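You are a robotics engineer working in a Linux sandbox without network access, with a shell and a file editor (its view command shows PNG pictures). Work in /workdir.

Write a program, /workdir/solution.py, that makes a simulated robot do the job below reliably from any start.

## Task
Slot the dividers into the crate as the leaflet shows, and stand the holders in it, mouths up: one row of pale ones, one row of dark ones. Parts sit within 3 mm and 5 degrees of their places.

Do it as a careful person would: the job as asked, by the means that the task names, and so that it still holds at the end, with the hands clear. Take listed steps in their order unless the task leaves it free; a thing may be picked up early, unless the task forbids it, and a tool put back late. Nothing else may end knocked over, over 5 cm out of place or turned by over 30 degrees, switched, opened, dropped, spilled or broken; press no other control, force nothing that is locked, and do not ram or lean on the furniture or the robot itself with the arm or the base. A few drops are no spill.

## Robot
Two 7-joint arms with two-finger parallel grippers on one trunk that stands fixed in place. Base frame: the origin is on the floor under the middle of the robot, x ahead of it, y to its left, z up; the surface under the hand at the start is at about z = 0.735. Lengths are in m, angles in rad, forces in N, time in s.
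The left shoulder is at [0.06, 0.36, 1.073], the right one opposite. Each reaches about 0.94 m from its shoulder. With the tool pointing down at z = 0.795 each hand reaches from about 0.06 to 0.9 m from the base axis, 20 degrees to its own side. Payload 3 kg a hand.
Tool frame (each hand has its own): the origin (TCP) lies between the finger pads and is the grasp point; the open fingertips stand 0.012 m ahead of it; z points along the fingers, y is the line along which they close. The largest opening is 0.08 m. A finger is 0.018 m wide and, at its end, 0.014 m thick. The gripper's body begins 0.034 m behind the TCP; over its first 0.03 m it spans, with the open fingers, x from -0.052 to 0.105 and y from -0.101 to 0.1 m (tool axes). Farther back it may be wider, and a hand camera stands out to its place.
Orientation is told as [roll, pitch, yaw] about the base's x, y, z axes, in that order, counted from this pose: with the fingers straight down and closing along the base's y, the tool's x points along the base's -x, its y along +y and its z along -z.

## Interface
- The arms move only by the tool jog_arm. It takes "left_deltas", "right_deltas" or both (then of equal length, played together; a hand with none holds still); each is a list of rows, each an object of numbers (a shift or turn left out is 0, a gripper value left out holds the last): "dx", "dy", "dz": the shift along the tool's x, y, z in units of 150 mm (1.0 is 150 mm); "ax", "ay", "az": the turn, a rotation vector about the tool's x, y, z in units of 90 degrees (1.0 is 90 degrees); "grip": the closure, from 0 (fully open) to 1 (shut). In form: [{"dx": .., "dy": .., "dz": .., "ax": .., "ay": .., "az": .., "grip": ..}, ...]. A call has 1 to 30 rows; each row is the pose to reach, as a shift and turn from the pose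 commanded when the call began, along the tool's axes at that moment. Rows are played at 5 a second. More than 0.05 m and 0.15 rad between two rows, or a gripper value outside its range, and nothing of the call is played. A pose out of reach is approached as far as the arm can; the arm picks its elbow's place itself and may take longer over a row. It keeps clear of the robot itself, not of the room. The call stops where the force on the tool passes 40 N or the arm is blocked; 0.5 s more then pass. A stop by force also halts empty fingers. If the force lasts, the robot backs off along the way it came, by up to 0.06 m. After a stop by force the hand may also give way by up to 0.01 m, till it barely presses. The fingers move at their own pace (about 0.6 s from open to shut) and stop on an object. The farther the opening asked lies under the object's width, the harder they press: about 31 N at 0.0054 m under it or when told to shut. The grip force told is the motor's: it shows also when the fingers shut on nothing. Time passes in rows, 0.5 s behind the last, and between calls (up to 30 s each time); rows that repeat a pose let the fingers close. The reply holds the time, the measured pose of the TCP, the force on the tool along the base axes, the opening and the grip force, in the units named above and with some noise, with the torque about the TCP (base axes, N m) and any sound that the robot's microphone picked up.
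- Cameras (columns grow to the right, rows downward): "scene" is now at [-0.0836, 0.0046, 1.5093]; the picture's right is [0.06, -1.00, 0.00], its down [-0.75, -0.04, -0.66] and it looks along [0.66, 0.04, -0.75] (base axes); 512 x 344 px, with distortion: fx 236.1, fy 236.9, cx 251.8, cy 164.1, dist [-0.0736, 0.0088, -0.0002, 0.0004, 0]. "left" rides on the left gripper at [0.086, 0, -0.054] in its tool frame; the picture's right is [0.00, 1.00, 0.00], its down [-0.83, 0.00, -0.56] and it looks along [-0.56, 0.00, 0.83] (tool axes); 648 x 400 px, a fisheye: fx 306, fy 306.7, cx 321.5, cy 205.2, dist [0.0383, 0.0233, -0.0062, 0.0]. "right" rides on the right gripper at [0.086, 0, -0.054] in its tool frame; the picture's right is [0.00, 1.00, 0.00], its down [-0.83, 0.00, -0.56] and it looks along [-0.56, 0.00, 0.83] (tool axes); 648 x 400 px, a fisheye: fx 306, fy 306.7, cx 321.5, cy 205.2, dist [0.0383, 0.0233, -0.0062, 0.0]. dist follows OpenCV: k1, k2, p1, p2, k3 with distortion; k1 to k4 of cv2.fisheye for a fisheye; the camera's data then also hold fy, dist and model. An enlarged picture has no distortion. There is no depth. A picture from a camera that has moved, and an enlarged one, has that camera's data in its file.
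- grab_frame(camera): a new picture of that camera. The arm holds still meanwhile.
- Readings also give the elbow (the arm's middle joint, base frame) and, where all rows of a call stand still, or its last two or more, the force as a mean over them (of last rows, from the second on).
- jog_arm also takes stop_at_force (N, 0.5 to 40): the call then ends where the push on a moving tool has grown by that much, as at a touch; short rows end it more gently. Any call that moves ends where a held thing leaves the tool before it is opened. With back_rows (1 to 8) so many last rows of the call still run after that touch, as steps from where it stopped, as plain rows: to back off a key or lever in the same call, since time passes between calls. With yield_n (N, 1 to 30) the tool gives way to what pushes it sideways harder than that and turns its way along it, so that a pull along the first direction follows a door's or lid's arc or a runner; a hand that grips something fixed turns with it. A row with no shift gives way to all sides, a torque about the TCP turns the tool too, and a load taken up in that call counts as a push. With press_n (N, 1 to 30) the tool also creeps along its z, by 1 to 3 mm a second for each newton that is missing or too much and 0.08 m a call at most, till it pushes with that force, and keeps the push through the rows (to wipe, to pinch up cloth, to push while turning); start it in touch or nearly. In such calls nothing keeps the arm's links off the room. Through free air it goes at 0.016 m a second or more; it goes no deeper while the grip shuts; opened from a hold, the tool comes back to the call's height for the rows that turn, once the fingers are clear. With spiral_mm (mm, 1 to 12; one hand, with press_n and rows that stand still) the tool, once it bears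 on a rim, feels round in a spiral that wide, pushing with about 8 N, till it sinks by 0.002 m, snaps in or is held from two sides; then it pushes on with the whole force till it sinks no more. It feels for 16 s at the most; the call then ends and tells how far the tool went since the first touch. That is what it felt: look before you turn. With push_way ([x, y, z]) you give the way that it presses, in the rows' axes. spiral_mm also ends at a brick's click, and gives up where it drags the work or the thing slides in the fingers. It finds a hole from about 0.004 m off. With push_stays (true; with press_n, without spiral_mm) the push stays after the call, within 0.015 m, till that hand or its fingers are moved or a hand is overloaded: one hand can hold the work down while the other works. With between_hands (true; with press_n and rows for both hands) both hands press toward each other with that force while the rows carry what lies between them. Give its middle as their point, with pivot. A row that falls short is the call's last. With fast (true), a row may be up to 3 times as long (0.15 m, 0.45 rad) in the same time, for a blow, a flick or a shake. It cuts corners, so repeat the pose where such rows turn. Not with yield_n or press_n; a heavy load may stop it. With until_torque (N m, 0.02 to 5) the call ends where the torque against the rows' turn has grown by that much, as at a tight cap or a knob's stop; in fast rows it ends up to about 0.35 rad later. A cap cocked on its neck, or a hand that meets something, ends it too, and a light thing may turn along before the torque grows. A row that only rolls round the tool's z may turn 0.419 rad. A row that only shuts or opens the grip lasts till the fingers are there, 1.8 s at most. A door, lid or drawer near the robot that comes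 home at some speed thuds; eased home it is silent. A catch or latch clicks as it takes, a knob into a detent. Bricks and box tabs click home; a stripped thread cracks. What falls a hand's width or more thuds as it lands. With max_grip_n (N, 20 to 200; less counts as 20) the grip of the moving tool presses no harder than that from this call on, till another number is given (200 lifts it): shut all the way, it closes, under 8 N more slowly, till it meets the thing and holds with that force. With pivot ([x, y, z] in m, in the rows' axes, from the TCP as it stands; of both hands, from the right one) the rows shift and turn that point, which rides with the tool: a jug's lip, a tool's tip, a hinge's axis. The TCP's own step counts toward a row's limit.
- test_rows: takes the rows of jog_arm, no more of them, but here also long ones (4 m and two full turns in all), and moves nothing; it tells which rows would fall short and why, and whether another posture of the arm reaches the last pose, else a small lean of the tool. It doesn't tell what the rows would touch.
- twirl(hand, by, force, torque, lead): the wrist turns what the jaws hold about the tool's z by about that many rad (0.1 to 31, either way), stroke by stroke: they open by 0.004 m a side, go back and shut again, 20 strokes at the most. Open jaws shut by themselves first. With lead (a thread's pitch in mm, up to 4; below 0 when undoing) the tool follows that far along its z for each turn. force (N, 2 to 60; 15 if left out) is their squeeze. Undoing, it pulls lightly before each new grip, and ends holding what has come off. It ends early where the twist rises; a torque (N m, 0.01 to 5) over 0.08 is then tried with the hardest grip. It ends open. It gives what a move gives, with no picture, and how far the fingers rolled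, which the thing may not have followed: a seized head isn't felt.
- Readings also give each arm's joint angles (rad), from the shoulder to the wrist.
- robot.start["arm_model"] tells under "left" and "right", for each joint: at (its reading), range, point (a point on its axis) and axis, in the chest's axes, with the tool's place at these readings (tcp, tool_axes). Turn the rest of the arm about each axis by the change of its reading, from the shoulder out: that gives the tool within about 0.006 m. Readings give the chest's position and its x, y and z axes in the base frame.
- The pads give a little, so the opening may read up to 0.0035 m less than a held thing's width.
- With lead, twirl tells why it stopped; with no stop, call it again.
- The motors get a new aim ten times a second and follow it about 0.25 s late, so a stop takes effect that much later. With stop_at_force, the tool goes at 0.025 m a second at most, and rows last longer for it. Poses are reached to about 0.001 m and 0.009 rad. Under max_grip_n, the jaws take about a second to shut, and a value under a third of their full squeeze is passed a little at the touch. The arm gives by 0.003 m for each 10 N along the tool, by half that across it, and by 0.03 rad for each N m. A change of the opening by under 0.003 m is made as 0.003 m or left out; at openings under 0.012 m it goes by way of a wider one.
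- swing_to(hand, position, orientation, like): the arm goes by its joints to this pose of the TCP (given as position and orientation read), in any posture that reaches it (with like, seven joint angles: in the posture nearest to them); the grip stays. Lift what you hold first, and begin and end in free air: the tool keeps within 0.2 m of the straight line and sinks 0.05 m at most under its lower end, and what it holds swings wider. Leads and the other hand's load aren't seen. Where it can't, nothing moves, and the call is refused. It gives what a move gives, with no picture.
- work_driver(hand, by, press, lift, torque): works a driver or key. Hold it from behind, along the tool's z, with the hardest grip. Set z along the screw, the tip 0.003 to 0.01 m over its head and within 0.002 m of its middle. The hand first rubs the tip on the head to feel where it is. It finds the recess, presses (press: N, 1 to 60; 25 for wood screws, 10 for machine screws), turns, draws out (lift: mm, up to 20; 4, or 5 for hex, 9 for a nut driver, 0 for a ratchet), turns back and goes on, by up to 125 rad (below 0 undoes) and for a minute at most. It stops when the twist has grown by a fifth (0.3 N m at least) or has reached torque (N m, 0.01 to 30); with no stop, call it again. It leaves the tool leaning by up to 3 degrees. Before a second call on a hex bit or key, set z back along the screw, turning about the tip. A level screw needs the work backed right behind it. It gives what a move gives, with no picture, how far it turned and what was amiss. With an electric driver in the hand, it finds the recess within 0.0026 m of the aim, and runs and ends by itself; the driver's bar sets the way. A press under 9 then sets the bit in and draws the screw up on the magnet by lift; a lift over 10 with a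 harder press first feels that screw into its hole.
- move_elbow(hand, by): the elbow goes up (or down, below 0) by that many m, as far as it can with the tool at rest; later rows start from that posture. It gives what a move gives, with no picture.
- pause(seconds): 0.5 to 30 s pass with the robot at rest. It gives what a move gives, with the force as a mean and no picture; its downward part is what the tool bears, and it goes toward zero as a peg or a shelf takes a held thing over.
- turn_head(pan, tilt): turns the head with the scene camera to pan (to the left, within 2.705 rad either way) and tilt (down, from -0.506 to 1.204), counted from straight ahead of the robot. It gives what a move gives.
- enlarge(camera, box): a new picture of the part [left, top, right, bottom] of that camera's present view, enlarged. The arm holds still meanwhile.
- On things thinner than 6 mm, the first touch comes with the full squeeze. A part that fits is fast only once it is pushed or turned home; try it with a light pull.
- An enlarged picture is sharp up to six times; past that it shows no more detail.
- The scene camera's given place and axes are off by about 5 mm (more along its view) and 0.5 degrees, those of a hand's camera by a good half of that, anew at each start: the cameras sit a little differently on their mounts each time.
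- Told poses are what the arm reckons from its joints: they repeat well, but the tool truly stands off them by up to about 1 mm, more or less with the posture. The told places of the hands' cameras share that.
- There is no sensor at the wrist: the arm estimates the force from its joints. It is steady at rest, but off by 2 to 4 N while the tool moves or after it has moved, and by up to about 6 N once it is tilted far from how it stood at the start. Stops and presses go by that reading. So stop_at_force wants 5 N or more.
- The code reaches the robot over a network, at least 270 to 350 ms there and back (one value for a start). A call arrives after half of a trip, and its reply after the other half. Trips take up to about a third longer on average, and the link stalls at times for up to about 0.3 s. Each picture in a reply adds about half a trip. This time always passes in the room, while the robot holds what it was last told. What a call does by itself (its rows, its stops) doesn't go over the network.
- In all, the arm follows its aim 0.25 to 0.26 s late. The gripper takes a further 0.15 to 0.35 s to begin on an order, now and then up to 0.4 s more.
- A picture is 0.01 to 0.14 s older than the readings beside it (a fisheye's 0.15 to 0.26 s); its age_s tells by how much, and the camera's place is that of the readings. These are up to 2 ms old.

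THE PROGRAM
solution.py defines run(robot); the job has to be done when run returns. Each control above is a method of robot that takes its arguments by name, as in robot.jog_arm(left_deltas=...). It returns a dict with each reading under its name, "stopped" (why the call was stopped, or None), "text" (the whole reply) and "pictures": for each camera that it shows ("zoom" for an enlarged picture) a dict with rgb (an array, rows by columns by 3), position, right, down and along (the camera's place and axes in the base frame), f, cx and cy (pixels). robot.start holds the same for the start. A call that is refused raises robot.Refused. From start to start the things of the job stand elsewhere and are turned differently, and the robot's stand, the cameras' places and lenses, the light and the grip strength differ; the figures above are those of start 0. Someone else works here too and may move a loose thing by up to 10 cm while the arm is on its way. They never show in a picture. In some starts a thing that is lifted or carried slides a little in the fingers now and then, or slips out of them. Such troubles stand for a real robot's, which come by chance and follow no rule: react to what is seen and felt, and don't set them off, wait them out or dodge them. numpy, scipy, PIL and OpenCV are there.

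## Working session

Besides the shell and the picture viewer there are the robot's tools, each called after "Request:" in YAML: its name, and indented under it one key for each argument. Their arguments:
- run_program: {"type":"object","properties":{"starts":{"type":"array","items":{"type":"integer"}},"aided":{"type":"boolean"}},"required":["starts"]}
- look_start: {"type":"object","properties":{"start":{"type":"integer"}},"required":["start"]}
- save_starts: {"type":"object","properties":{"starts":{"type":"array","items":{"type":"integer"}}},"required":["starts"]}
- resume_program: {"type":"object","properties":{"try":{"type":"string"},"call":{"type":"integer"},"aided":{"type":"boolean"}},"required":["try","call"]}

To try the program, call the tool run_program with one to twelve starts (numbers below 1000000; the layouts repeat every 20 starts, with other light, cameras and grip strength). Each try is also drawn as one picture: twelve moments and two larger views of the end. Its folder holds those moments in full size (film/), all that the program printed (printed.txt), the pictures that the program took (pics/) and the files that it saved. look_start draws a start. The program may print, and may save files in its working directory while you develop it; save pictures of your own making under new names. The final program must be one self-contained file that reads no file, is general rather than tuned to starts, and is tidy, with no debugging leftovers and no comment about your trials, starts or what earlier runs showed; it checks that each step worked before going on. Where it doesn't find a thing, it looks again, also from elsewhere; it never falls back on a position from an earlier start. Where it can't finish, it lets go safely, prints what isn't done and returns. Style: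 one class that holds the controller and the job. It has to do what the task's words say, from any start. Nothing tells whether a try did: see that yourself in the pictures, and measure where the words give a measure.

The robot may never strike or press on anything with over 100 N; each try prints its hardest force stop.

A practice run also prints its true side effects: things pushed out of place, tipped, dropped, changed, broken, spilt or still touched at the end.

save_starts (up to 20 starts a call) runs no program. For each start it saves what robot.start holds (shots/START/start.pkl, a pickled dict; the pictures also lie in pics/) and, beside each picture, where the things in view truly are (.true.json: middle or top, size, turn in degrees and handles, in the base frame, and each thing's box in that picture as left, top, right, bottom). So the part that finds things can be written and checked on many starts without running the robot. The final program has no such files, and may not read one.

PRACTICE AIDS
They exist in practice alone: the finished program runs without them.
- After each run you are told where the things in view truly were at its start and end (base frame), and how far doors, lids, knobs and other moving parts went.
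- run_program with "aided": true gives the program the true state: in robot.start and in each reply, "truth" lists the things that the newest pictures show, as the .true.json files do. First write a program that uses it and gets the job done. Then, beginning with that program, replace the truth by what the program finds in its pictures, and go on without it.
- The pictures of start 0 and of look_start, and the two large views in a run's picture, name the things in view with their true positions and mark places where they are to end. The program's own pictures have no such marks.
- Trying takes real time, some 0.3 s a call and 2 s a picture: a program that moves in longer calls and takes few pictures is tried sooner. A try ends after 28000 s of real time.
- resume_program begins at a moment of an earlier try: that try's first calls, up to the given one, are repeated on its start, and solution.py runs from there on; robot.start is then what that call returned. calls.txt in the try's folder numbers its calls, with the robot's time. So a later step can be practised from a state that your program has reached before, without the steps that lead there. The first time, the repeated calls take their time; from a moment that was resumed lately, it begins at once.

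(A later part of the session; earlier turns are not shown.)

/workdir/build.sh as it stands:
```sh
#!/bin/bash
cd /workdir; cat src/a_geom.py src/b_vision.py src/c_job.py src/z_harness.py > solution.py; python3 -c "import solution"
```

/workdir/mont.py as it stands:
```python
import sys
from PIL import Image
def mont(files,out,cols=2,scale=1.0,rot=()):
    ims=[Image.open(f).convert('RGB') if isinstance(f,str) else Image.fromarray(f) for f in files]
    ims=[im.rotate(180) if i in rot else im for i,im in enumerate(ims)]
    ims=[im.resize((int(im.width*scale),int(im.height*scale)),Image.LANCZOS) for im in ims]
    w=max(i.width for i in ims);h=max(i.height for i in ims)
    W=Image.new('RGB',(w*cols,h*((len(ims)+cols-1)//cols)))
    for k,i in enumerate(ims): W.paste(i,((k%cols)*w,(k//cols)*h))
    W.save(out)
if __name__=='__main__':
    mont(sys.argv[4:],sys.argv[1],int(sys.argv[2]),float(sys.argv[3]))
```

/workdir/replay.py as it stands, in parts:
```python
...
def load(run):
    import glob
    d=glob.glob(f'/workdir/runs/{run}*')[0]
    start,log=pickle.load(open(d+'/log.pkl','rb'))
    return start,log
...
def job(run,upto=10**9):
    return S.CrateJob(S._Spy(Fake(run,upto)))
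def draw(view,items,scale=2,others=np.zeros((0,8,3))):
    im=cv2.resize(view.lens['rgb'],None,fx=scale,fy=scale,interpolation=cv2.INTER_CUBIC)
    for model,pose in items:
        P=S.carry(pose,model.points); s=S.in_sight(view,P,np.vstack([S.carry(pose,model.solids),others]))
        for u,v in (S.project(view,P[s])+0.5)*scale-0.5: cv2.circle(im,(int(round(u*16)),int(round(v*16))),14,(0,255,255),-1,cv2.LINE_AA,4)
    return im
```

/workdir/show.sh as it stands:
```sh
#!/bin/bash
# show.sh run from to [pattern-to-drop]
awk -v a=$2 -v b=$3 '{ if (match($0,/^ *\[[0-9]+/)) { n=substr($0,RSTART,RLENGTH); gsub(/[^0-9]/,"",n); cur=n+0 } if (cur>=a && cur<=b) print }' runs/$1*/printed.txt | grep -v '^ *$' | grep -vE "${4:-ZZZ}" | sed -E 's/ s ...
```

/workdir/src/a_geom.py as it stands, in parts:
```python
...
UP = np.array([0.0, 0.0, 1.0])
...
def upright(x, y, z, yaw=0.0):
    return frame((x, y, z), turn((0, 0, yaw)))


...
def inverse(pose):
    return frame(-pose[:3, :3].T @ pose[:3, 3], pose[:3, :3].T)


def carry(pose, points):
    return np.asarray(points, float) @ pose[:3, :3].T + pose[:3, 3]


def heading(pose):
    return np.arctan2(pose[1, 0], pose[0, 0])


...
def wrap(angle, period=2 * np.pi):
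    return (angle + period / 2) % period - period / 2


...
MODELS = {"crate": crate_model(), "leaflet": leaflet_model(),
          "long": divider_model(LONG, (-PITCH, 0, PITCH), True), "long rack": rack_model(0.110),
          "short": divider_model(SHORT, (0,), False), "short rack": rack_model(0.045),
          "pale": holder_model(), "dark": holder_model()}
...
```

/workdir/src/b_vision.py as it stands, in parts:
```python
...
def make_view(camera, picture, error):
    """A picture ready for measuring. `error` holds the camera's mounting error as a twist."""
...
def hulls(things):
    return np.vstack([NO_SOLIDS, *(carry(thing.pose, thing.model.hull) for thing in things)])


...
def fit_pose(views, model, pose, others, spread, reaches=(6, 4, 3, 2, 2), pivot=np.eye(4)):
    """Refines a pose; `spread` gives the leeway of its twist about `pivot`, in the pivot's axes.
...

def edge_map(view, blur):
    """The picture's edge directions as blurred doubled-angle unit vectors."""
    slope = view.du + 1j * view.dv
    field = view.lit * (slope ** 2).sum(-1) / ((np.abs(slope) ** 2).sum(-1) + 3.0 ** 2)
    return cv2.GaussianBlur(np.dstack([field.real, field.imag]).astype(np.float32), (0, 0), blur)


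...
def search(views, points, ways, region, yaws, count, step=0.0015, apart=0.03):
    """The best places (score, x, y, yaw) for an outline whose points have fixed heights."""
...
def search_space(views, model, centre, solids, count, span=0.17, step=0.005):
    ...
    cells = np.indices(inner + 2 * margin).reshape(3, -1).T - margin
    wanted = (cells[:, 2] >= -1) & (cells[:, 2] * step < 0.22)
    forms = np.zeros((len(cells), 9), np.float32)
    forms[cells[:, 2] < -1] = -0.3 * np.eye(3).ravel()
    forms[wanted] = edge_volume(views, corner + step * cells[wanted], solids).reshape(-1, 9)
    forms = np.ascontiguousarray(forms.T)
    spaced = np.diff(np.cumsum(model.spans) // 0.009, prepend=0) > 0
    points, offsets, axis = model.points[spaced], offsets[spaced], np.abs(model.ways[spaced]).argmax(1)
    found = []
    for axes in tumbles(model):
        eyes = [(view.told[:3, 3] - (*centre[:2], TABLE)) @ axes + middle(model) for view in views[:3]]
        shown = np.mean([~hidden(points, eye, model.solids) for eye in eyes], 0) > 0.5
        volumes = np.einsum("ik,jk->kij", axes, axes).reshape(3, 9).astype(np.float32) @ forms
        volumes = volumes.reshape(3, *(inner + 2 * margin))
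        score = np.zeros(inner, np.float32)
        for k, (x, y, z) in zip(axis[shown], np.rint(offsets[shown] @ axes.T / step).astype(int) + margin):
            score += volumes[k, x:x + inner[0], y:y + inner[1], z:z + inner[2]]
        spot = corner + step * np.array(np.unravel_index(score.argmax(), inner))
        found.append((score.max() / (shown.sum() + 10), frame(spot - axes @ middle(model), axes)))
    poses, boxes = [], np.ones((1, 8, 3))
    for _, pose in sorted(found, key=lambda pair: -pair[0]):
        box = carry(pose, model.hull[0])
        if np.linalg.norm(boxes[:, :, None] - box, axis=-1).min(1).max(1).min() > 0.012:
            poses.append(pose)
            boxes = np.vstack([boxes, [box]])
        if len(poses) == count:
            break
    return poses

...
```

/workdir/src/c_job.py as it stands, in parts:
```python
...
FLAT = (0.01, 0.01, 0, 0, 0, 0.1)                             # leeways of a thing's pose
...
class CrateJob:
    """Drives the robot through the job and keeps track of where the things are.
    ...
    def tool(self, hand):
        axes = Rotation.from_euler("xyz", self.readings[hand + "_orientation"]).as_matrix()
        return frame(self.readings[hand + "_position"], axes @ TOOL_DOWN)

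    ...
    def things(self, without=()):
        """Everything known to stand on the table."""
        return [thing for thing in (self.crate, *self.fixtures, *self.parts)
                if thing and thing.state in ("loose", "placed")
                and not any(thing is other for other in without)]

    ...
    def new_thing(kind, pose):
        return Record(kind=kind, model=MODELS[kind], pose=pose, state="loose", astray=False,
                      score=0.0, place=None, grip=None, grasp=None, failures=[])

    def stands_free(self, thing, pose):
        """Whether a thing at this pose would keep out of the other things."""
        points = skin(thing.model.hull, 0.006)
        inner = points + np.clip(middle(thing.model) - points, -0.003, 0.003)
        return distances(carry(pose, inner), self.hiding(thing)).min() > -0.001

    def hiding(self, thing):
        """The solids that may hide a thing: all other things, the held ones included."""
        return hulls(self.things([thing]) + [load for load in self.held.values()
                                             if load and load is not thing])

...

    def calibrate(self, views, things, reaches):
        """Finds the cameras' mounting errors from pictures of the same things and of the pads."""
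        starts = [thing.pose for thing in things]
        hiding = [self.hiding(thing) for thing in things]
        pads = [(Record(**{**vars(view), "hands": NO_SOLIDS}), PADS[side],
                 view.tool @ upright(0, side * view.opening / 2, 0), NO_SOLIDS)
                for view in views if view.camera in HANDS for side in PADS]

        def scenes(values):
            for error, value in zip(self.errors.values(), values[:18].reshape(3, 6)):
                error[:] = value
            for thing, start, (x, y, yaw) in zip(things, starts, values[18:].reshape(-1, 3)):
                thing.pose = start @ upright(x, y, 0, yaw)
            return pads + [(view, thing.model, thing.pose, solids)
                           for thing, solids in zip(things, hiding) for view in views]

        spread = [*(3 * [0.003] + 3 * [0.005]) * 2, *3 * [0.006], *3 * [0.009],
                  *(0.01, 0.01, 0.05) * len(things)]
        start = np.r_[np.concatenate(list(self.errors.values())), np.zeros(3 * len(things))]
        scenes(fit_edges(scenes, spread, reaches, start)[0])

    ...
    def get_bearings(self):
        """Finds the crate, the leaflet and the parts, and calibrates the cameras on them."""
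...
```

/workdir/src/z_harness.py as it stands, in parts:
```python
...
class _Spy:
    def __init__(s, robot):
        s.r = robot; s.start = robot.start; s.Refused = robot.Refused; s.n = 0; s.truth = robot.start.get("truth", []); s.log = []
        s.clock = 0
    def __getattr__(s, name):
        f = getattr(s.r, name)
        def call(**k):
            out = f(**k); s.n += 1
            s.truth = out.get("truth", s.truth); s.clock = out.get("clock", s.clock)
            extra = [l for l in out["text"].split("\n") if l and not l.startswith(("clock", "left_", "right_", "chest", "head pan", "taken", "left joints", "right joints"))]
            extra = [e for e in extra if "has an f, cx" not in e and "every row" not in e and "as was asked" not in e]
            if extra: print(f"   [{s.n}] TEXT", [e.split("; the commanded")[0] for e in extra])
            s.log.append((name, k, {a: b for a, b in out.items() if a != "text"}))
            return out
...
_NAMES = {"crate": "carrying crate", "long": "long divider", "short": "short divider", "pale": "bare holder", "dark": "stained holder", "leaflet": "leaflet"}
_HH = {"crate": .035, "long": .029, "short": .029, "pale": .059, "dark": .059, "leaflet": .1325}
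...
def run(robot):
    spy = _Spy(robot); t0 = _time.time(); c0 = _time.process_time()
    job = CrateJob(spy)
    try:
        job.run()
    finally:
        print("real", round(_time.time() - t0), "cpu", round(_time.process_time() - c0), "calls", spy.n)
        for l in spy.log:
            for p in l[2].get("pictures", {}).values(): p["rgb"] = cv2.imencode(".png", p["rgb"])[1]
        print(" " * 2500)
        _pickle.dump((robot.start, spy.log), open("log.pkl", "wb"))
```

```bash
cd /workdir && ./build.sh && cat > t10.py <<'EOF'
from replay import *
import glob
for f in sorted(glob.glob('/tmp/cal_*.pkl')):
    run=f[9:-4]
    errors,crate,parts=pickle.load(open(f,'rb'))
    start,log=load(run)
    truth={}
    allt=list(start['truth'])
    for l in log[:33]: allt+=l[2].get('truth',[])
    E=[]
    for kind,pose in [('crate',crate)]+parts:
        c=S.carry(pose,(0,0,S._HH[kind])); t=min((t for t in allt if t['name']==S._NAMES[kind]),key=lambda t:np.linalg.norm(c-t['centre']))
        E.append([*(c-t['centre'])[:2]*1000,S.wrap(np.degrees(S.heading(pose))-t['yaw'],90 if kind in S.HOLDERS else 180)])
    E=np.array(E); print(run,'crate',E[0].round(1),'mean',E[1:].mean(0).round(1),'max',np.abs(E[1:]).max(0).round(1))
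EOF
python3 t10.py
```

```text
007_start4 crate [-0.1 -0.4  0.3] mean [24.7 -0.9  1.2] max [298.    8.2  15.1]
007_start5 crate [-0.   0.2 -0.2] mean [23.2 -0.2 -0.1] max [272.9   7.9   1.4]
008_start0 crate [-0.1  0.6 -0.4] mean [ 6.7 16.6 -5.8] max [285.5 174.5  89.9]
008_start1 crate [ 0.8 -0.7 -0.2] mean [ 2.9 28.   8.6] max [231.9 325.2  90. ]
008_start2 crate [-0.4 -0.2 -0.1] mean [19.6 -3.2 -0.5] max [233.2  41.2   7.1]
008_start3 crate [-0.2  0.4 -0.2] mean [ 5.9 27.5 -6.3] max [ 70.3 327.6  78.3]
008_start6 crate [0.1 1.1 0.3] mean [20.  -1.2  0.8] max [238.1  23.2  10.3]
008_start7 crate [-1.1  0.2 -0.2] mean [ 3.2 26.  -6.8] max [246.5 325.7  89.9]
008_start8 crate [-0.   1.4 -0.2] mean [-9.7 52.8  3.4] max [379.3 639.8  47.8]
008_start9 crate [-1.   0.2  0.2] mean [ 3.5 22.1 -7. ] max [253.4 252.9  89.9]
```

```bash
cd /workdir && cat > t10.py <<'EOF'
from replay import *
import glob
for run in sys.argv[1:]:
    errors,crate,parts=pickle.load(open(f'/tmp/cal_{run}.pkl','rb'))
    start,log=load(run)
    allt=list(start['truth'])
    for l in log[:33]: allt+=l[2].get('truth',[])
    print(run, sorted({t['name'] for t in allt}))
    for kind,pose in [('crate',crate)]+parts:
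        c=S.carry(pose,(0,0,S._HH[kind])); t=min((t for t in allt if t['name']==S._NAMES[kind]),key=lambda t:np.linalg.norm(c-t['centre']))
        print(kind,c.round(3),np.degrees(S.heading(pose)).round(1),t['centre'],t['yaw'])
EOF
python3 t10.py 007_start4 008_start8
```

```text
007_start4 ['bare holder', 'carrying crate', 'leaflet', 'long divider', 'short divider', 'stained holder']
crate [0.601 0.077 0.77 ] -74.7 [0.601, 0.077, 0.77] -75.0
pale [0.429 0.373 0.794] 78.2 [0.429, 0.374, 0.794] -12.0
dark [ 0.404 -0.111  0.794] 87.4 [0.404, -0.111, 0.794] -2.0
pale [ 0.428 -0.227  0.794] 75.7 [0.428, -0.227, 0.794] -14.0
dark [0.452 0.566 0.794] 18.1 [0.453, 0.566, 0.794] 108.0
dark [0.628 0.341 0.794] 15.4 [0.628, 0.341, 0.794] -165.0
pale [0.567 0.56  0.794] 82.8 [0.568, 0.56, 0.794] -97.0
dark [0.731 0.476 0.794] 33.6 [0.731, 0.476, 0.794] 34.0
pale [0.736 0.359 0.794] 19.1 [0.736, 0.359, 0.794] -71.0
long [0.683 0.092 0.772] 105.1 [0.385, 0.1, 0.772] -90.0
short [ 0.59  -0.261  0.772] 0.0 [0.59, -0.26, 0.772] 0.0
short [ 0.59  -0.15   0.772] 0.0 [0.59, -0.15, 0.772] 0.0
short [ 0.59  -0.205  0.772] 0.0 [0.59, -0.205, 0.772] 0.0
008_start8 ['bare holder', 'carrying crate', 'leaflet', 'long divider', 'short divider', 'stained holder']
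crate [ 0.615 -0.004  0.77 ] -98.2 [0.615, -0.005, 0.77] -98.0
pale [ 0.498 -0.325  0.794] 7.9 [0.497, -0.327, 0.794] -82.0
pale [0.578 0.281 0.794] 70.1 [0.578, 0.28, 0.794] 70.0
dark [0.444 0.496 0.794] -1.7 [0.444, 0.495, 0.794] -92.0
dark [ 0.685 -0.443  0.794] 73.4 [0.683, -0.445, 0.794] -106.0
pale [0.566 0.466 0.794] 82.3 [0.567, 0.465, 0.794] 82.0
dark [0.797 0.358 0.794] 84.3 [0.798, 0.357, 0.794] 84.0
dark [0.713 0.467 0.794] 10.6 [0.714, 0.465, 0.794] 100.0
pale [0.68  0.304 0.794] 79.5 [0.681, 0.302, 0.794] -101.0
long [ 0.696 -0.022  0.772] 81.8 [0.435, 0.0, 0.772] -90.0
short [ 0.641 -0.248  0.772] 0.0 [0.64, -0.25, 0.772] 0.0
short [0.261 0.39  0.772] 47.8 [0.64, -0.25, 0.772] 0.0
short [ 0.641 -0.358  0.772] 0.1 [0.64, -0.36, 0.772] 0.0
```

```bash
cd /workdir && cat > t11.py <<'EOF'
from replay import *
import io,contextlib
orig=S.CrateJob.standing
def st(self,views,kind,region,*a,**k):
    out=orig(self,views,kind,region,*a,**k)
    if kind in('long','short'):
        for t in out[:7]:
            f=S.fit_pose(views,t.model,t.pose,self.hiding(t),S.FLAT,(2,))
            print(kind,t.pose[:2,3].round(3),np.degrees(S.heading(t.pose)).round(1),round(t.score,2),round(f.count),self.stands_free(t,t.pose),file=sys.stderr)
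    return out
S.CrateJob.standing=st
for run in sys.argv[1:]:
    j=job(run,33); print(run,file=sys.stderr)
    with contextlib.redirect_stdout(io.StringIO()):
        j.get_bearings()
    print([(t['name'][:5],t['centre'],t['yaw']) for t in j.robot.start['truth'] if 'div' in t['name']],file=sys.stderr)
EOF
python3 t11.py 007_start4 008_start8 008_start0
```

```text
007_start4
long [0.687 0.09 ] 105.2 0.82 164 True
long [0.385 0.099] 90.0 0.77 823 True
long [0.677 0.123] 105.2 0.57 265 True
long [0.385 0.176] 90.0 0.55 889 True
long [0.385 0.13 ] 90.0 0.53 881 True
long [0.521 0.064] 103.5 0.37 319 False
short [0.679 0.118] 105.4 0.84 102 False
short [0.67  0.151] 105.3 0.84 104 False
short [0.698 0.046] 104.9 0.79 78 False
short [0.662 0.182] 105.1 0.76 179 False
short [ 0.59  -0.261] 0.1 0.72 681 True
short [ 0.59  -0.151] 0.1 0.71 762 True
short [ 0.59  -0.206] 0.1 0.71 881 True
[('long ', [0.385, 0.1, 0.772], -90.0), ('short', [0.59, -0.15, 0.772], 0.0), ('short', [0.59, -0.205, 0.772], 0.0), ('short', [0.59, -0.26, 0.772], 0.0)]
008_start8
long [ 0.699 -0.025] 81.9 0.89 220 True
long [0.436 0.001] 90.1 0.8 1015 True
long [ 0.704 -0.001] 80.8 0.68 201 True
long [0.435 0.03 ] 90.1 0.56 1019 True
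long [0.435 0.077] 90.1 0.55 1081 True
long [ 0.436 -0.075] 90.1 0.54 1107 True
long [ 0.436 -0.031] 90.1 0.52 1054 True
short [ 0.695 -0.053] 82.0 0.93 112 False
short [ 0.699 -0.022] 81.9 0.92 92 False
short [0.704 0.008] 81.9 0.91 85 False
short [ 0.64  -0.248] 0.1 0.74 871 True
short [0.255 0.384] 47.7 0.73 176 True
short [ 0.641 -0.359] 0.1 0.7 491 True
short [0.435 0.078] 90.0 0.68 553 True
[('long ', [0.435, 0.0, 0.772], -90.0), ('short', [0.64, -0.25, 0.772], 0.0), ('short', [0.64, -0.305, 0.772], 0.0), ('short', [0.64, -0.36, 0.772], 0.0)]
008_start0
long [0.724 0.02 ] 110.5 0.88 141 True
long [0.435 0.   ] 90.0 0.78 817 True
long [0.435 0.031] 90.0 0.58 767 True
long [0.715 0.046] 110.5 0.55 254 True
long [ 0.435 -0.076] 90.1 0.53 973 True
long [ 0.435 -0.032] 90.1 0.52 887 True
short [0.716 0.043] 110.5 0.87 51 False
short [0.695 0.099] 110.5 0.87 99 False
short [0.726 0.014] 110.5 0.83 54 False
short [ 0.64 -0.25] 0.0 0.72 894 True
short [ 0.641 -0.36 ] 0.0 0.69 533 True
short [ 0.435 -0.076] 90.0 0.64 495 True
short [0.435 0.077] 90.0 0.64 390 True
[('long ', [0.435, 0.0, 0.772], -90.0), ('short', [0.64, -0.25, 0.772], 0.0), ('short', [0.64, -0.305, 0.772], 0.0), ('short', [0.64, -0.36, 0.772], 0.0)]
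```

```bash
cd /workdir && python3 - <<'EOF'
import json,glob
for s in range(20):
    f=glob.glob(f'shots/{s}/pics/*scene*.true.json')[0]
    T=json.load(open(f))
    if isinstance(T,dict): T=T.get('things',T)
    print(s,[(t['name'][:5],t['centre'][:2],t['yaw']) for t in T if 'div' in t['name'] or 'crate' in t['name']])
EOF
```

```text
0 [('carry', [0.64, -0.001], 111.0), ('long ', [0.435, 0.0], -90.0), ('short', [0.64, -0.25], 0.0), ('short', [0.64, -0.305], 0.0), ('short', [0.64, -0.36], 0.0)]
1 [('carry', [0.534, 0.105], -78.0), ('long ', [0.385, 0.1], -90.0), ('short', [0.59, -0.15], 0.0), ('short', [0.59, -0.205], 0.0), ('short', [0.59, -0.26], 0.0)]
2 [('carry', [0.537, -0.025], -97.0), ('long ', [0.385, 0.0], -90.0), ('short', [0.59, -0.25], 0.0), ('short', [0.59, -0.305], 0.0), ('short', [0.59, -0.36], 0.0)]
3 [('carry', [0.646, 0.077], -78.0), ('long ', [0.435, 0.1], -90.0), ('short', [0.64, -0.15], 0.0), ('short', [0.64, -0.205], 0.0), ('short', [0.64, -0.26], 0.0)]
4 [('carry', [0.601, 0.077], -75.0), ('long ', [0.385, 0.1], -90.0), ('short', [0.59, -0.15], 0.0), ('short', [0.59, -0.205], 0.0), ('short', [0.59, -0.26], 0.0)]
5 [('carry', [0.525, -0.098], -91.0), ('long ', [0.335, -0.1], -90.0), ('short', [0.54, -0.35], 0.0), ('short', [0.54, -0.405], 0.0), ('short', [0.54, -0.46], 0.0)]
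6 [('carry', [0.49, 0.068], -80.0), ('long ', [0.335, 0.1], -90.0), ('short', [0.54, -0.15], 0.0), ('short', [0.54, -0.205], 0.0), ('short', [0.54, -0.26], 0.0)]
7 [('carry', [0.601, 0.068], -82.0), ('long ', [0.435, 0.1], -90.0), ('short', [0.64, -0.15], 0.0), ('short', [0.64, -0.205], 0.0), ('short', [0.64, -0.26], 0.0)]
8 [('carry', [0.615, -0.005], -98.0), ('long ', [0.435, 0.0], -90.0), ('short', [0.64, -0.25], 0.0), ('short', [0.64, -0.305], 0.0), ('short', [0.64, -0.36], 0.0)]
9 [('carry', [0.457, 0.002], -87.0), ('long ', [0.285, 0.0], -90.0), ('short', [0.49, -0.25], 0.0), ('short', [0.49, -0.305], 0.0), ('short', [0.49, -0.36], 0.0)]
10 [('carry', [0.484, -0.019], -89.0), ('long ', [0.335, 0.0], -90.0), ('short', [0.54, -0.25], 0.0), ('short', [0.54, -0.305], 0.0), ('short', [0.54, -0.36], 0.0)]
11 [('carry', [0.513, -0.024], -91.0), ('long ', [0.385, -0.05], -90.0), ('short', [0.59, -0.3], 0.0), ('short', [0.59, -0.355], 0.0), ('short', [0.59, -0.41], 0.0)]
12 [('carry', [0.555, 0.0], -90.0), ('long ', [0.385, 0.0], -90.0), ('short', [0.59, -0.25], 0.0), ('short', [0.59, -0.305], 0.0), ('short', [0.59, -0.36], 0.0)]
13 [('carry', [0.62, 0.133], -86.0), ('long ', [0.435, 0.15], -90.0), ('short', [0.64, -0.1], 0.0), ('short', [0.64, -0.155], 0.0), ('short', [0.64, -0.21], 0.0)]
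14 [('carry', [0.571, 0.11], -102.0), ('long ', [0.385, 0.1], -90.0), ('short', [0.59, -0.15], 0.0), ('short', [0.59, -0.205], 0.0), ('short', [0.59, -0.26], 0.0)]
15 [('carry', [0.508, 0.088], 81.0), ('long ', [0.335, 0.1], -90.0), ('short', [0.54, -0.15], 0.0), ('short', [0.54, -0.205], 0.0), ('short', [0.54, -0.26], 0.0)]
16 [('carry', [0.512, 0.061], -90.0), ('long ', [0.385, 0.05], -90.0), ('short', [0.59, -0.2], 0.0), ('short', [0.59, -0.255], 0.0), ('short', [0.59, -0.31], 0.0)]
17 [('carry', [0.693, 0.022], -82.0), ('long ', [0.485, 0.05], -90.0), ('short', [0.69, -0.2], 0.0), ('short', [0.69, -0.255], 0.0), ('short', [0.69, -0.31], 0.0)]
18 [('carry', [0.51, 0.105], -86.0), ('long ', [0.385, 0.15], -90.0), ('short', [0.59, -0.1], 0.0), ('short', [0.59, -0.155], 0.0), ('short', [0.59, -0.21], 0.0)]
19 [('carry', [0.48, 0.051], -88.0), ('long ', [0.335, 0.05], -90.0), ('short', [0.54, -0.2], 0.0), ('short', [0.54, -0.255], 0.0), ('short', [0.54, -0.31], 0.0)]
```

```bash
cd /workdir && python3 - <<'EOF'
import re
p='src/c_job.py'; s=open(p).read()
old=s[s.index("        found = []\n        for _, x, y, yaw in search(views, model.points[model.top] + z * UP"):s.index("    def calibrate(self")]
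new='''        found = []
        for _, x, y, yaw in search(views, model.points[model.top] + z * UP, model.ways[model.top],
                                   region, np.radians(yaws), count, step):
            thing = self.new_thing(kind, upright(x, y, z, yaw))
            if self.stands_free(thing, thing.pose):
                fit = fit_pose(views, model, thing.pose, self.hiding(thing), FLAT, (8, 5, 3, 2, 2))
                thing.pose, thing.score = fit.pose, fit.score
                found.append((fit, thing))
        most = max((fit.count for fit, _ in found), default=0)
        return [thing for fit, thing in sorted(found, key=lambda pair: -evidence(pair[0]))
                if fit.count > 0.3 * most and self.stands_free(thing, thing.pose)]

'''
s=s.replace(old,new)
open(p,'w').write(s)
p='src/b_vision.py'; s=open(p).read()
s=s.replace('''def edge_map(view, blur):''','''def evidence(fit):
    """Ranks rival fits: edges that show count for a fit, and those that are missing against it."""
    return (fit.score - 0.3) * np.sqrt(fit.count)


def edge_map(view, blur):''')
open(p,'w').write(s)
EOF
./build.sh; cat > t9.py <<'EOF'
from replay import *
import sys,time,io,contextlib
for run in sys.argv[1:]:
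    j=job(run,33); t=time.time()
    with contextlib.redirect_stdout(io.StringIO()):
        j.get_bearings()
    allt=list(j.robot.start['truth'])
    for l in j.robot.r.log[:33]: allt+=l[2].get('truth',[])
    E=[]
    for p in [j.crate]+j.parts:
        kind,pose=p.kind,p.pose
        c=S.carry(pose,(0,0,S._HH[kind])); tt=min((t for t in allt if t['name']==S._NAMES[kind]),key=lambda t:np.linalg.norm(c-t['centre']))
        E.append([*(c-tt['centre'])[:2]*1000,S.wrap(np.degrees(S.heading(pose))-tt['yaw'],90 if kind in S.HOLDERS else 180)])
    E=np.array(E); print(run,round(time.time()-t),[p.state for p in j.parts].count('loose'),'min score %.2f'%min(p.score for p in j.parts),'crate',E[0].round(1),'mean',E[1:].mean(0).round(1),'max',np.abs(E[1:]).max(0).round(1),flush=True)
    pickle.dump((j.errors,j.crate.pose,[(p.kind,p.pose) for p in j.parts],[(p.kind,p.pose) for p in j.fixtures]),open(f'/tmp/cal_{run}.pkl','wb'))
EOF
export OMP_NUM_THREADS=1 OPENBLAS_NUM_THREADS=1
python3 t9.py 007_start4 007_start5 008_start0 008_start1 008_start2 > /tmp/a.txt 2>&1 &
python3 t9.py 008_start3 008_start6 008_start7 008_start8 008_start9 > /tmp/b.txt 2>&1; wait; cat /tmp/a.txt /tmp/b.txt
```

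```text
007_start4 24 12 min score 0.69 crate [-0.1 -0.4  0.3] mean [-0.2 -0.3 -0.1] max [0.7 0.6 0.5]
007_start5 23 12 min score 0.67 crate [ 0.   0.2 -0.2] mean [0.5 0.4 0. ] max [1.2 0.9 0.9]
008_start0 25 12 min score 0.62 crate [-0.1  0.7 -0.4] mean [-0.   0.6  0.1] max [1.  1.1 0.8]
008_start1 26 12 min score 0.60 crate [ 0.8 -0.7 -0.2] mean [ 0.7 -0.7  0. ] max [1.5 1.  0.9]
008_start2 25 12 min score 0.63 crate [-0.3 -0.1 -0.1] mean [0.2 0.3 0.1] max [0.6 0.7 0.9]
008_start3 23 12 min score 0.55 crate [-0.2  0.3 -0.2] mean [0.  0.2 0.2] max [0.6 0.7 0.7]
008_start6 24 12 min score 0.67 crate [0.1 1.1 0.3] mean [ 0.2  0.7 -0.1] max [1.  1.6 1. ]
008_start7 24 12 min score 0.66 crate [-1.   0.3 -0.2] mean [-0.3  0.2  0.1] max [0.7 0.7 1.3]
008_start8 25 12 min score 0.59 crate [ 0.   1.5 -0.2] mean [0.3 1.5 0.1] max [1.6 1.9 0.6]
008_start9 25 12 min score 0.66 crate [-1.   0.2  0.2] mean [-0.6  0.   0.2] max [1.3 0.6 0.7]
```

Request:
run_program:
  starts: [0,2,7,8]
  aided: true

```text
start 0: the program ran to its end; ended at 754 s after 375 calls; force stops 0; side effects: none; picture: runs/010_start0/film.png
truly, at the start (base frame, m): carrying crate middle [0.64, -0.001, 0.77], turned 111.0 degrees; long divider middle [0.435, 0.0, 0.772], turned -90.0 degrees; short divider middle [0.64, -0.25, 0.772], turned 0.0 degrees; short divider middle [0.64, -0.305, 0.772], turned 0.0 degrees; short divider middle [0.64, -0.36, 0.772], turned 0.0 degrees; bare holder middle [0.427, 0.214, 0.794], turned 177.0 degrees; bare holder middle [0.555, 0.38, 0.794], turned -85.0 degrees; bare holder middle [0.668, 0.295, 0.794], turned -74.0 degrees; bare holder middle [0.482, -0.383, 0.794], turned 92.0 degrees; stained holder middle [0.45, 0.396, 0.794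], turned -168.0 degrees; stained holder middle [0.545, 0.258, 0.794], turned 15.0 degrees; stained holder middle [0.801, 0.392, 0.794], turned -6.0 degrees; stained holder middle [0.504, -0.289, 0.794], turned -84.0 degrees; leaflet middle [0.913, -0.014, 0.868], turned -89.0 degrees
truly, at the end (base frame, m): carrying crate middle [0.641, 0.0, 0.77], turned 111.0 degrees; long divider middle [0.642, 0.0, 0.772], turned -69.0 degrees; short divider middle [0.669, -0.071, 0.772], turned -159.0 degrees; short divider middle [0.641, 0.0, 0.772], turned -159.0 degrees; short divider middle [0.615, 0.071, 0.772], turned -159.0 degrees; bare holder middle [0.637, 0.121, 0.802], turned -159.0 degrees; bare holder middle [0.69, -0.022, 0.802], turned -159.0 degrees; bare holder middle [0.664, 0.049, 0.802], turned -69.0 degrees; bare holder middle [0.719, -0.093, 0.802], turned 111.0 degrees; stained holder middle [0.566, 0.093, 0.802], turned 111.0 degrees; stained holder middle [0.592, 0.022, 0.802], turned 21.0 degrees; stained holder middle [0.62, -0.049, 0.802], turned 21.0 degrees; stained holder middle [0.647, -0.12, 0.802], turned -69.0 degrees

start 2: the program ran to its end; ended at 643 s after 314 calls; force stops 0; side effects: none; picture: runs/010_start2/film.png
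truly, at the start (base frame, m): carrying crate middle [0.537, -0.025, 0.77], turned -97.0 degrees; long divider middle [0.385, 0.0, 0.772], turned -90.0 degrees; short divider middle [0.59, -0.25, 0.772], turned 0.0 degrees; short divider middle [0.59, -0.305, 0.772], turned 0.0 degrees; short divider middle [0.59, -0.36, 0.772], turned 0.0 degrees; bare holder middle [0.4, 0.257, 0.794], turned 28.0 degrees; bare holder middle [0.504, 0.405, 0.794], turned -14.0 degrees; bare holder middle [0.621, 0.355, 0.794], turned -107.0 degrees; bare holder middle [0.436, -0.394, 0.794], turned 26.0 degrees; stained holder middle [0.393, 0.376, 0.794], turned 15.0 degrees; stained holder middle [0.611, 0.224, 0.794], turned -60.0 degrees; stained holder middle [0.726, 0.391, 0.794], turned -22.0 degrees; stained holder middle [0.427, -0.279, 0.794], turned -14.0 degrees; leaflet middle [0.79, 0.033, 0.868], turned -92.0 degrees; work gloves middle [0.903, 0.448, 0.748], turned -78.0 degrees
truly, at the end (base frame, m): carrying crate middle [0.537, -0.025, 0.77], turned -97.0 degrees; long divider middle [0.537, -0.025, 0.772], turned -97.0 degrees; short divider middle [0.528, -0.101, 0.772], turned 173.0 degrees; short divider middle [0.546, 0.05, 0.772], turned 173.0 degrees; short divider middle [0.537, -0.025, 0.772], turned -7.0 degrees; bare holder middle [0.589, 0.083, 0.802], turned -7.0 degrees; bare holder middle [0.58, 0.007, 0.802], turned -7.0 degrees; bare holder middle [0.57, -0.068, 0.802], turned -97.0 degrees; bare holder middle [0.56, -0.143, 0.802], turned 84.0 degrees; stained holder middle [0.513, 0.093, 0.802], turned -97.0 degrees; stained holder middle [0.504, 0.018, 0.802], turned -7.0 degrees; stained holder middle [0.494, -0.058, 0.802], turned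 -7.0 degrees; stained holder middle [0.485, -0.134, 0.802], turned 83.0 degrees

start 7: the program ran to its end; ended at 5455 s after 3529 calls; force stops 0; side effects: none; picture: runs/010_start7/film.png
truly, at the start (base frame, m): carrying crate middle [0.601, 0.068, 0.77], turned -82.0 degrees; long divider middle [0.435, 0.1, 0.772], turned -90.0 degrees; short divider middle [0.64, -0.15, 0.772], turned 0.0 degrees; short divider middle [0.64, -0.205, 0.772], turned 0.0 degrees; short divider middle [0.64, -0.26, 0.772], turned 0.0 degrees; bare holder middle [0.495, 0.345, 0.794], turned -31.0 degrees; bare holder middle [0.645, 0.584, 0.794], turned 121.0 degrees; bare holder middle [0.619, 0.322, 0.794], turned -89.0 degrees; bare holder middle [0.6, -0.34, 0.794], turned 160.0 degrees; stained holder middle [0.5, 0.558, 0.794], turned -66.0 degrees; stained holder middle [0.479, 0.455, 0.794], turned -1.0 degrees; stained holder middle [0.782, 0.524, 0.794], turned -7.0 degrees; stained holder middle [0.496, -0.174, 0.794], turned -8.0 degrees; leaflet middle [0.866, 0.091, 0.868], turned -87.0 degrees
truly, at the end (base frame, m): carrying crate middle [0.556, 0.074, 0.77], turned -85.0 degrees; long divider middle [0.556, 0.075, 0.772], turned -85.0 degrees; short divider middle [0.563, -0.001, 0.772], turned -175.0 degrees; short divider middle [0.748, -0.184, 0.754], turned 9.0 degrees; short divider middle [0.671, -0.151, 0.772], turned 0.0 degrees; bare holder middle [0.495, 0.345, 0.794], turned -31.0 degrees; bare holder middle [0.645, 0.584, 0.794], turned 121.0 degrees; bare holder middle [0.619, 0.322, 0.794], turned -89.0 degrees; bare holder middle [0.6, -0.34, 0.794], turned 160.0 degrees; stained holder middle [0.5,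 0.558, 0.794], turned -66.0 degrees; stained holder middle [0.479, 0.455, 0.794], turned -1.0 degrees; stained holder middle [0.782, 0.524, 0.794], turned -7.0 degrees; stained holder middle [0.496, -0.174, 0.794], turned -8.0 degrees

start 8: the program ran to its end; ended at 4664 s after 2863 calls; force stops 0; side effects: none; picture: runs/010_start8/film.png
truly, at the start (base frame, m): carrying crate middle [0.615, -0.005, 0.77], turned -98.0 degrees; long divider middle [0.435, 0.0, 0.772], turned -90.0 degrees; short divider middle [0.64, -0.25, 0.772], turned 0.0 degrees; short divider middle [0.64, -0.305, 0.772], turned 0.0 degrees; short divider middle [0.64, -0.36, 0.772], turned 0.0 degrees; bare holder middle [0.578, 0.28, 0.794], turned 70.0 degrees; bare holder middle [0.567, 0.465, 0.794], turned 82.0 degrees; bare holder middle [0.681, 0.302, 0.794], turned -101.0 degrees; bare holder middle [0.497, -0.327, 0.794], turned -82.0 degrees; stained holder middle [0.444, 0.495, 0.794], turned -92.0 degrees; stained holder middle [0.798, 0.357, 0.794], turned 84.0 degrees; stained holder middle [0.714, 0.465, 0.794], turned 100.0 degrees; stained holder middle [0.683, -0.445, 0.794], turned -106.0 degrees
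truly, at the end (base frame, m): carrying crate middle [0.668, 0.01, 0.77], turned -100.0 degrees; long divider middle [0.668, 0.011, 0.772], turned -100.0 degrees; short divider middle [0.655, -0.064, 0.772], turned -10.0 degrees; short divider middle [0.668, 0.011, 0.772], turned -10.0 degrees; short divider middle [0.682, 0.086, 0.772], turned -10.0 degrees; bare holder middle [0.714, 0.041, 0.802], turned 80.0 degrees; bare holder middle [0.726, 0.116, 0.802], turned 80.0 degrees; bare holder middle [0.7, -0.034, 0.802], turned -100.0 degrees; bare holder middle [0.686, -0.109, 0.802], turned -100.0 degrees; stained holder middle [0.65, 0.13, 0.802], turned -100.0 degrees; stained holder middle [0.625, -0.019, 0.802], turned 80.0 degrees; stained holder middle [0.638, 0.055, 0.802], turned 80.0 degrees; stained holder middle [0.612, -0.096, 0.802], turned -100.0 degrees
```

```bash
cd /workdir && grep -h "^real" runs/010*/printed.txt; W=170 ./show.sh 010_start7 34 110 "^\[.*\] crate" | head -90
```

```text
real 1261 cpu 60 calls 375
real 914 cpu 49 calls 314
real 12102 cpu 380 calls 3529
real 9324 cpu 313 calls 2863
[34 52s] plan long(0.435,0.100,0.772 y90.0 l0.0 err -0.5,0.1,0.0 0.0d t0) left 1.1807 0.0060 
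[37 81s] update long(0.435,0.100,0.772 y90.0 l0.0 err -0.5,0.1,0.0 0.0d t0) 0.8450 m[-0.5,-0.3,0.1,-0.9,0.3,-0.6]
[39 87s] descended 0.0005
[40 89s] gripped long(0.435,0.100,0.772 y90.0 l0.0 err -0.2,-0.4,0.0 -0.0d t0) 0.0059 0.0060
[44 95s]   fits 0.8327 0.8342 m[0.1,0.1,-0.5,-16.4,1.3,-1.3]
[44 95s] load long(0.601,0.069,0.909 y-82.2 l0.7 err 0.5,-0.2,0.5 -0.2d t0) 0.8327 m[0.0,0.1,-0.2,-14.5,1.8,-1.9]
[44 95s] off 0.0014
[47 98s]   fits 0.8673 0.8672 m[0.0,-0.0,-0.4,-10.2,1.7,-1.3]
[47 98s] load long(0.600,0.067,0.842 y-82.3 l0.1 err -0.4,-0.5,0.1 -0.3d t1) 0.8673 m[0.0,-0.0,-0.4,-10.2,1.7,-1.3]
[47 98s] off 0.0008
[50 101s]   fits 0.8650 0.8650 m[-0.0,-0.0,-0.2,-10.5,1.0,-1.1]
[50 101s] load long(0.601,0.068,0.842 y-82.3 l0.1 err -0.3,-0.2,-0.2 -0.3d t1) 0.8650 m[-0.0,-0.0,-0.2,-10.5,1.0,-1.1]
[50 101s] off 0.0005
[51 105s] lowered 0.0520 -0.0005 [-0.2,0.1,0.3]
[52 105s]   fits 0.8100 0.8102 m[-0.1,-0.0,-0.0,-6.0,4.3,-0.7]
[52 105s] load long(0.600,0.068,0.823 y-82.3 l0.4 err 0.5,-0.3,-0.6 -0.3d t0) 0.8100 m[-0.1,-0.0,-0.0,-6.0,4.3,-0.7]
[53 109s] lowered -0.0030 0.0000 [-2.5,1.4,7.0]
[54 109s]   fits 0.8953 0.8953 m[-0.0,0.1,-0.2,-14.1,6.1,-1.1]
[54 109s] load long(0.601,0.068,0.772 y-82.3 l0.3 err 0.0,-0.1,-0.1 -0.3d t0) 0.8953 m[-0.0,0.1,-0.2,-14.1,6.1,-1.1]
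[57 114s] check long(0.600,0.067,0.772 y-82.3 l0.0 err -0.1,-0.6,0.0 -0.3d t0) 0.9272 m[-0.0,-0.1,0.4,-6.6,-2.6,0.1]
[59 120s] plan short(0.640,-0.150,0.772 y-0.0 l0.0 err -0.4,0.4,0.0 -0.0d t0) right 3.0663 0.0060 
[62 127s] update short(0.640,-0.150,0.772 y-0.0 l0.0 err -0.4,0.4,0.0 -0.0d t0) 0.8276 m[0.5,-0.0,-0.0,0.1,0.1,-0.0]
[64 132s] descended 0.0005
[65 134s] gripped short(0.640,-0.150,0.772 y-0.0 l0.0 err 0.1,0.4,0.0 -0.0d t0) 0.0055 0.0060
[70 145s]   fits 0.3568 0.3763 m[1.5,-0.0,-2.7,-2.0,-24.7,-1.3]
[70 145s] load short(0.610,-0.008,0.910 y7.9 l0.3 err 0.1,-0.1,0.6 -0.1d t0) 0.3568 m[0.0,0.0,0.0,0.0,0.0,0.0]
[70 145s] off 0.0024
[73 148s]   fits 0.3604 0.4103 m[-8.2,0.1,13.2,4.0,180.6,3.5]
[73 148s] load short(0.611,-0.006,0.842 y7.9 l0.3 err 0.0,0.1,0.4 -0.1d t0) 0.3604 m[0.0,0.0,0.0,0.0,0.0,0.0]
[73 148s] off 0.0005
[74 152s] lowered 0.0520 -0.0000 [0.5,-2.6,1.6]
[75 152s]   fits 0.1564 0.4784 m[-8.8,0.2,15.1,2.9,-42.4,2.2]
[75 152s] load short(0.611,-0.006,0.824 y7.7 l0.2 err 0.1,0.7,0.1 -0.3d t1) 0.4784 m[0.0,0.0,0.0,0.0,0.0,0.0]
[76 156s] lowered -0.0030 0.0000 [1.2,0.2,5.8]
[77 156s]   fits 0.1539 0.4168 m[-12.0,0.1,12.0,-0.2,-250.0,-0.1]
[77 156s] load short(0.611,-0.006,0.772 y7.7 l0.1 err 0.5,0.2,0.2 -0.3d t0) 0.4168 m[0.0,0.0,0.0,0.0,0.0,0.0]
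[80 161s] check short(0.611,-0.005,0.772 y7.7 l0.0 err -0.4,1.1,0.0 -0.3d t0) 0.9429 m[0.0,0.6,0.9,17.4,1.1,-0.3]
[81 161s] plan short(0.640,-0.205,0.772 y0.0 l0.0 err -0.2,0.4,0.0 0.0d t0) right 3.4922 0.0060 
[85 170s] update short(0.640,-0.205,0.772 y0.0 l0.0 err -0.2,0.4,0.0 0.0d t0) 0.8839 m[0.4,0.1,-0.1,-0.2,0.1,-0.2]
[87 176s] descended 0.0002
[88 178s] gripped short(0.640,-0.205,0.772 y-0.0 l0.0 err 0.2,0.5,0.0 -0.0d t0) 0.0055 0.0060
[93 189s]   fits 0.2933 0.2832 m[-12.4,0.1,2.7,1.5,-299.6,0.8]
[93 189s] load short(0.601,0.070,0.910 y7.7 l0.1 err -0.2,0.4,0.7 -0.3d t0) 0.2933 m[0.0,0.0,0.0,0.0,0.0,0.0]
[93 189s] off 0.0004
[96 192s]   fits 0.4737 0.6376 m[-9.9,0.6,14.9,-10.6,83.0,3.7]
[96 192s] load short(0.609,0.072,0.824 y7.6 l4.7 err 7.8,2.0,-18.2 -0.4d t0) 0.6376 m[-9.9,0.6,14.9,-10.6,83.0,3.7]
[96 192s] off 0.0059
[99 194s]   fits 0.6236 0.4188 m[-18.5,0.3,27.2,-7.9,185.1,0.4]
[99 194s] load short(0.600,0.070,0.842 y7.5 l0.3 err 9.1,2.4,-17.5 -0.5d t5) 0.6236 m[-9.9,0.6,14.8,-10.5,85.7,3.7]
[99 194s] off 0.0004
[100 198s] lowered 0.0520 -0.0001 [0.8,2.3,0.4]
[101 198s]   fits 0.5403 0.3730 m[-21.9,0.0,25.3,-1.9,60.3,0.1]
[101 198s] load short(0.600,0.070,0.824 y7.5 l0.3 err 9.4,1.4,-17.8 -0.5d t5) 0.5403 m[-10.0,0.5,14.8,-9.5,85.1,3.5]
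[102 200s] lowered -0.0030 0.0501 [0.9,2.0,0.3]
[103 202s] lowered -0.0030 0.0475 [1.1,0.9,0.3]
[104 204s] lowered -0.0030 0.0444 [0.9,0.5,1.0]
[105 204s]   fits 0.3656 0.4129 m[-20.6,0.2,23.9,-3.1,359.8,0.1]
[105 204s] load short(0.603,0.071,0.817 y7.6 l0.1 err 13.5,2.5,-10.4 -0.4d t6) 0.3656 m[-10.0,0.5,14.8,-9.5,85.1,3.5]
[109 210s]   fits 0.3351 0.3340 m[-20.6,-0.0,8.7,2.5,-14.8,0.1]
[109 210s] load short(0.600,0.070,0.910 y7.6 l0.1 err 13.3,2.1,-10.6 -0.4d t6) 0.3351 m[-10.0,0.5,14.8,-9.5,85.1,3.5]
[109 210s] off 0.0005
```

```bash
cd /workdir && python3 - <<'EOF'
p='src/z_harness.py'; s=open(p).read()
s=s.replace("            out = f(**k); s.n += 1\n","            if s.n >= 650 or _time.time() - s.t0 > 2000: raise SystemExit('dev cap')\n            out = f(**k); s.n += 1\n")
s=s.replace("        s.clock = 0\n","        s.clock = 0; s.t0 = _time.time()\n")
s=s.replace("        job.run()\n    finally:","        job.run()\n    except SystemExit:\n        print('DEV CAP')\n    finally:")
open(p,'w').write(s)
EOF
./build.sh; ls -la runs/010_start7/log.pkl runs/010_start8/log.pkl; du -sh runs; df -h /workdir | tail -1
cat > t12.py <<'EOF'
from replay import *
import io,contextlib
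# shrink the huge logs
for run in ('010_start7','010_start8'):
    start,log=load(run)
    pickle.dump((start,log[:500]),open(f'runs/{run}/log.pkl','wb'))
    del start,log
EOF
python3 t12.py; ls -la runs/010_start7/log.pkl
```

```text
-rw-r--r-- 1 agent agent 594865688 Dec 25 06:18 runs/010_start7/log.pkl
-rw-r--r-- 1 agent agent 447519540 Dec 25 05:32 runs/010_start8/log.pkl
2.9G	runs
/dev/vda        252G  4.3G   77G   6% /
-rw-r--r-- 1 agent agent 86858453 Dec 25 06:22 runs/010_start7/log.pkl
```

```bash
cd /workdir && cat > cap.py <<'EOF'
"""Captures the inputs of measure_load from a logged run (needs the code of that run)."""
from replay import *
import io,contextlib,copy
cases=[]
orig=S.CrateJob.measure_load
def ml(self,hand,views,*a,**k):
    load_=self.held[hand]
    t=[t for t in self.robot.truth if t['name']==S._NAMES[load_.kind]]
    vs=[dict(camera=v.camera,pic=dict(v.lens,rgb=cv2.imencode('.png',v.lens['rgb'])[1]),error=v.error.copy(),hands=v.hands,tool=v.tool,opening=v.opening) for v in views]
    cases.append(dict(n=self.robot.n,hand=hand,kind=load_.kind,grip=load_.grip.pose,grasp=load_.grasp.copy(),views=vs,others=S.hulls(self.things()),truth=t,things=[(t.kind,t.pose.copy()) for t in self.things()]))
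    return orig(self,hand,views,*a,**k)
S.CrateJob.measure_load=ml
run=sys.argv[1]
j=job(run,int(sys.argv[2]))
def call(**k): return {'text':'every row'}
try:
    with contextlib.redirect_stdout(io.StringIO()): j.run()
except End as e: print('end',e)
pickle.dump(cases,open(f'tmp/load_{run}.pkl','wb')); print(run,len(cases))
EOF
export OMP_NUM_THREADS=1 OPENBLAS_NUM_THREADS=1
(python3 cap.py 010_start7 130; python3 cap.py 010_start0 400) & (python3 cap.py 010_start8 130; python3 cap.py 010_start2 400); wait
cat >> replay.py <<'EOF'
def views_of(case):
    out=[]
    for v in case['views']:
        w=S.make_view(v['camera'],dict(v['pic'],rgb=cv2.imdecode(v['pic']['rgb'],1)),v['error'])
        w.hands,w.tool,w.opening=v['hands'],v['tool'],v['opening']; out.append(w)
    return out
def cases(run): return pickle.load(open(f'/workdir/tmp/load_{run}.pkl','rb'))
EOF
cat > t13.py <<'EOF'
from replay import *
C={c['n']:c for c in cases(sys.argv[1])}
ims=[]
for n in sys.argv[2:]:
    c=C[int(n)]; V=views_of(c); pose=V[0].tool@S.inverse(c['grip'])
    for v in V: ims.append(draw(v,[(S.MODELS[c['kind']],pose)],1.5,c['others']))
mont(ims,'tmp/a.png',2)
EOF
python3 t13.py 010_start7 96 75
```

```text
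end (130, 'enlarge')
010_start7 21
end (130, 'jog_arm')
010_start8 26
end (80, 'jog_arm')
010_start2 9
010_start0 85
```

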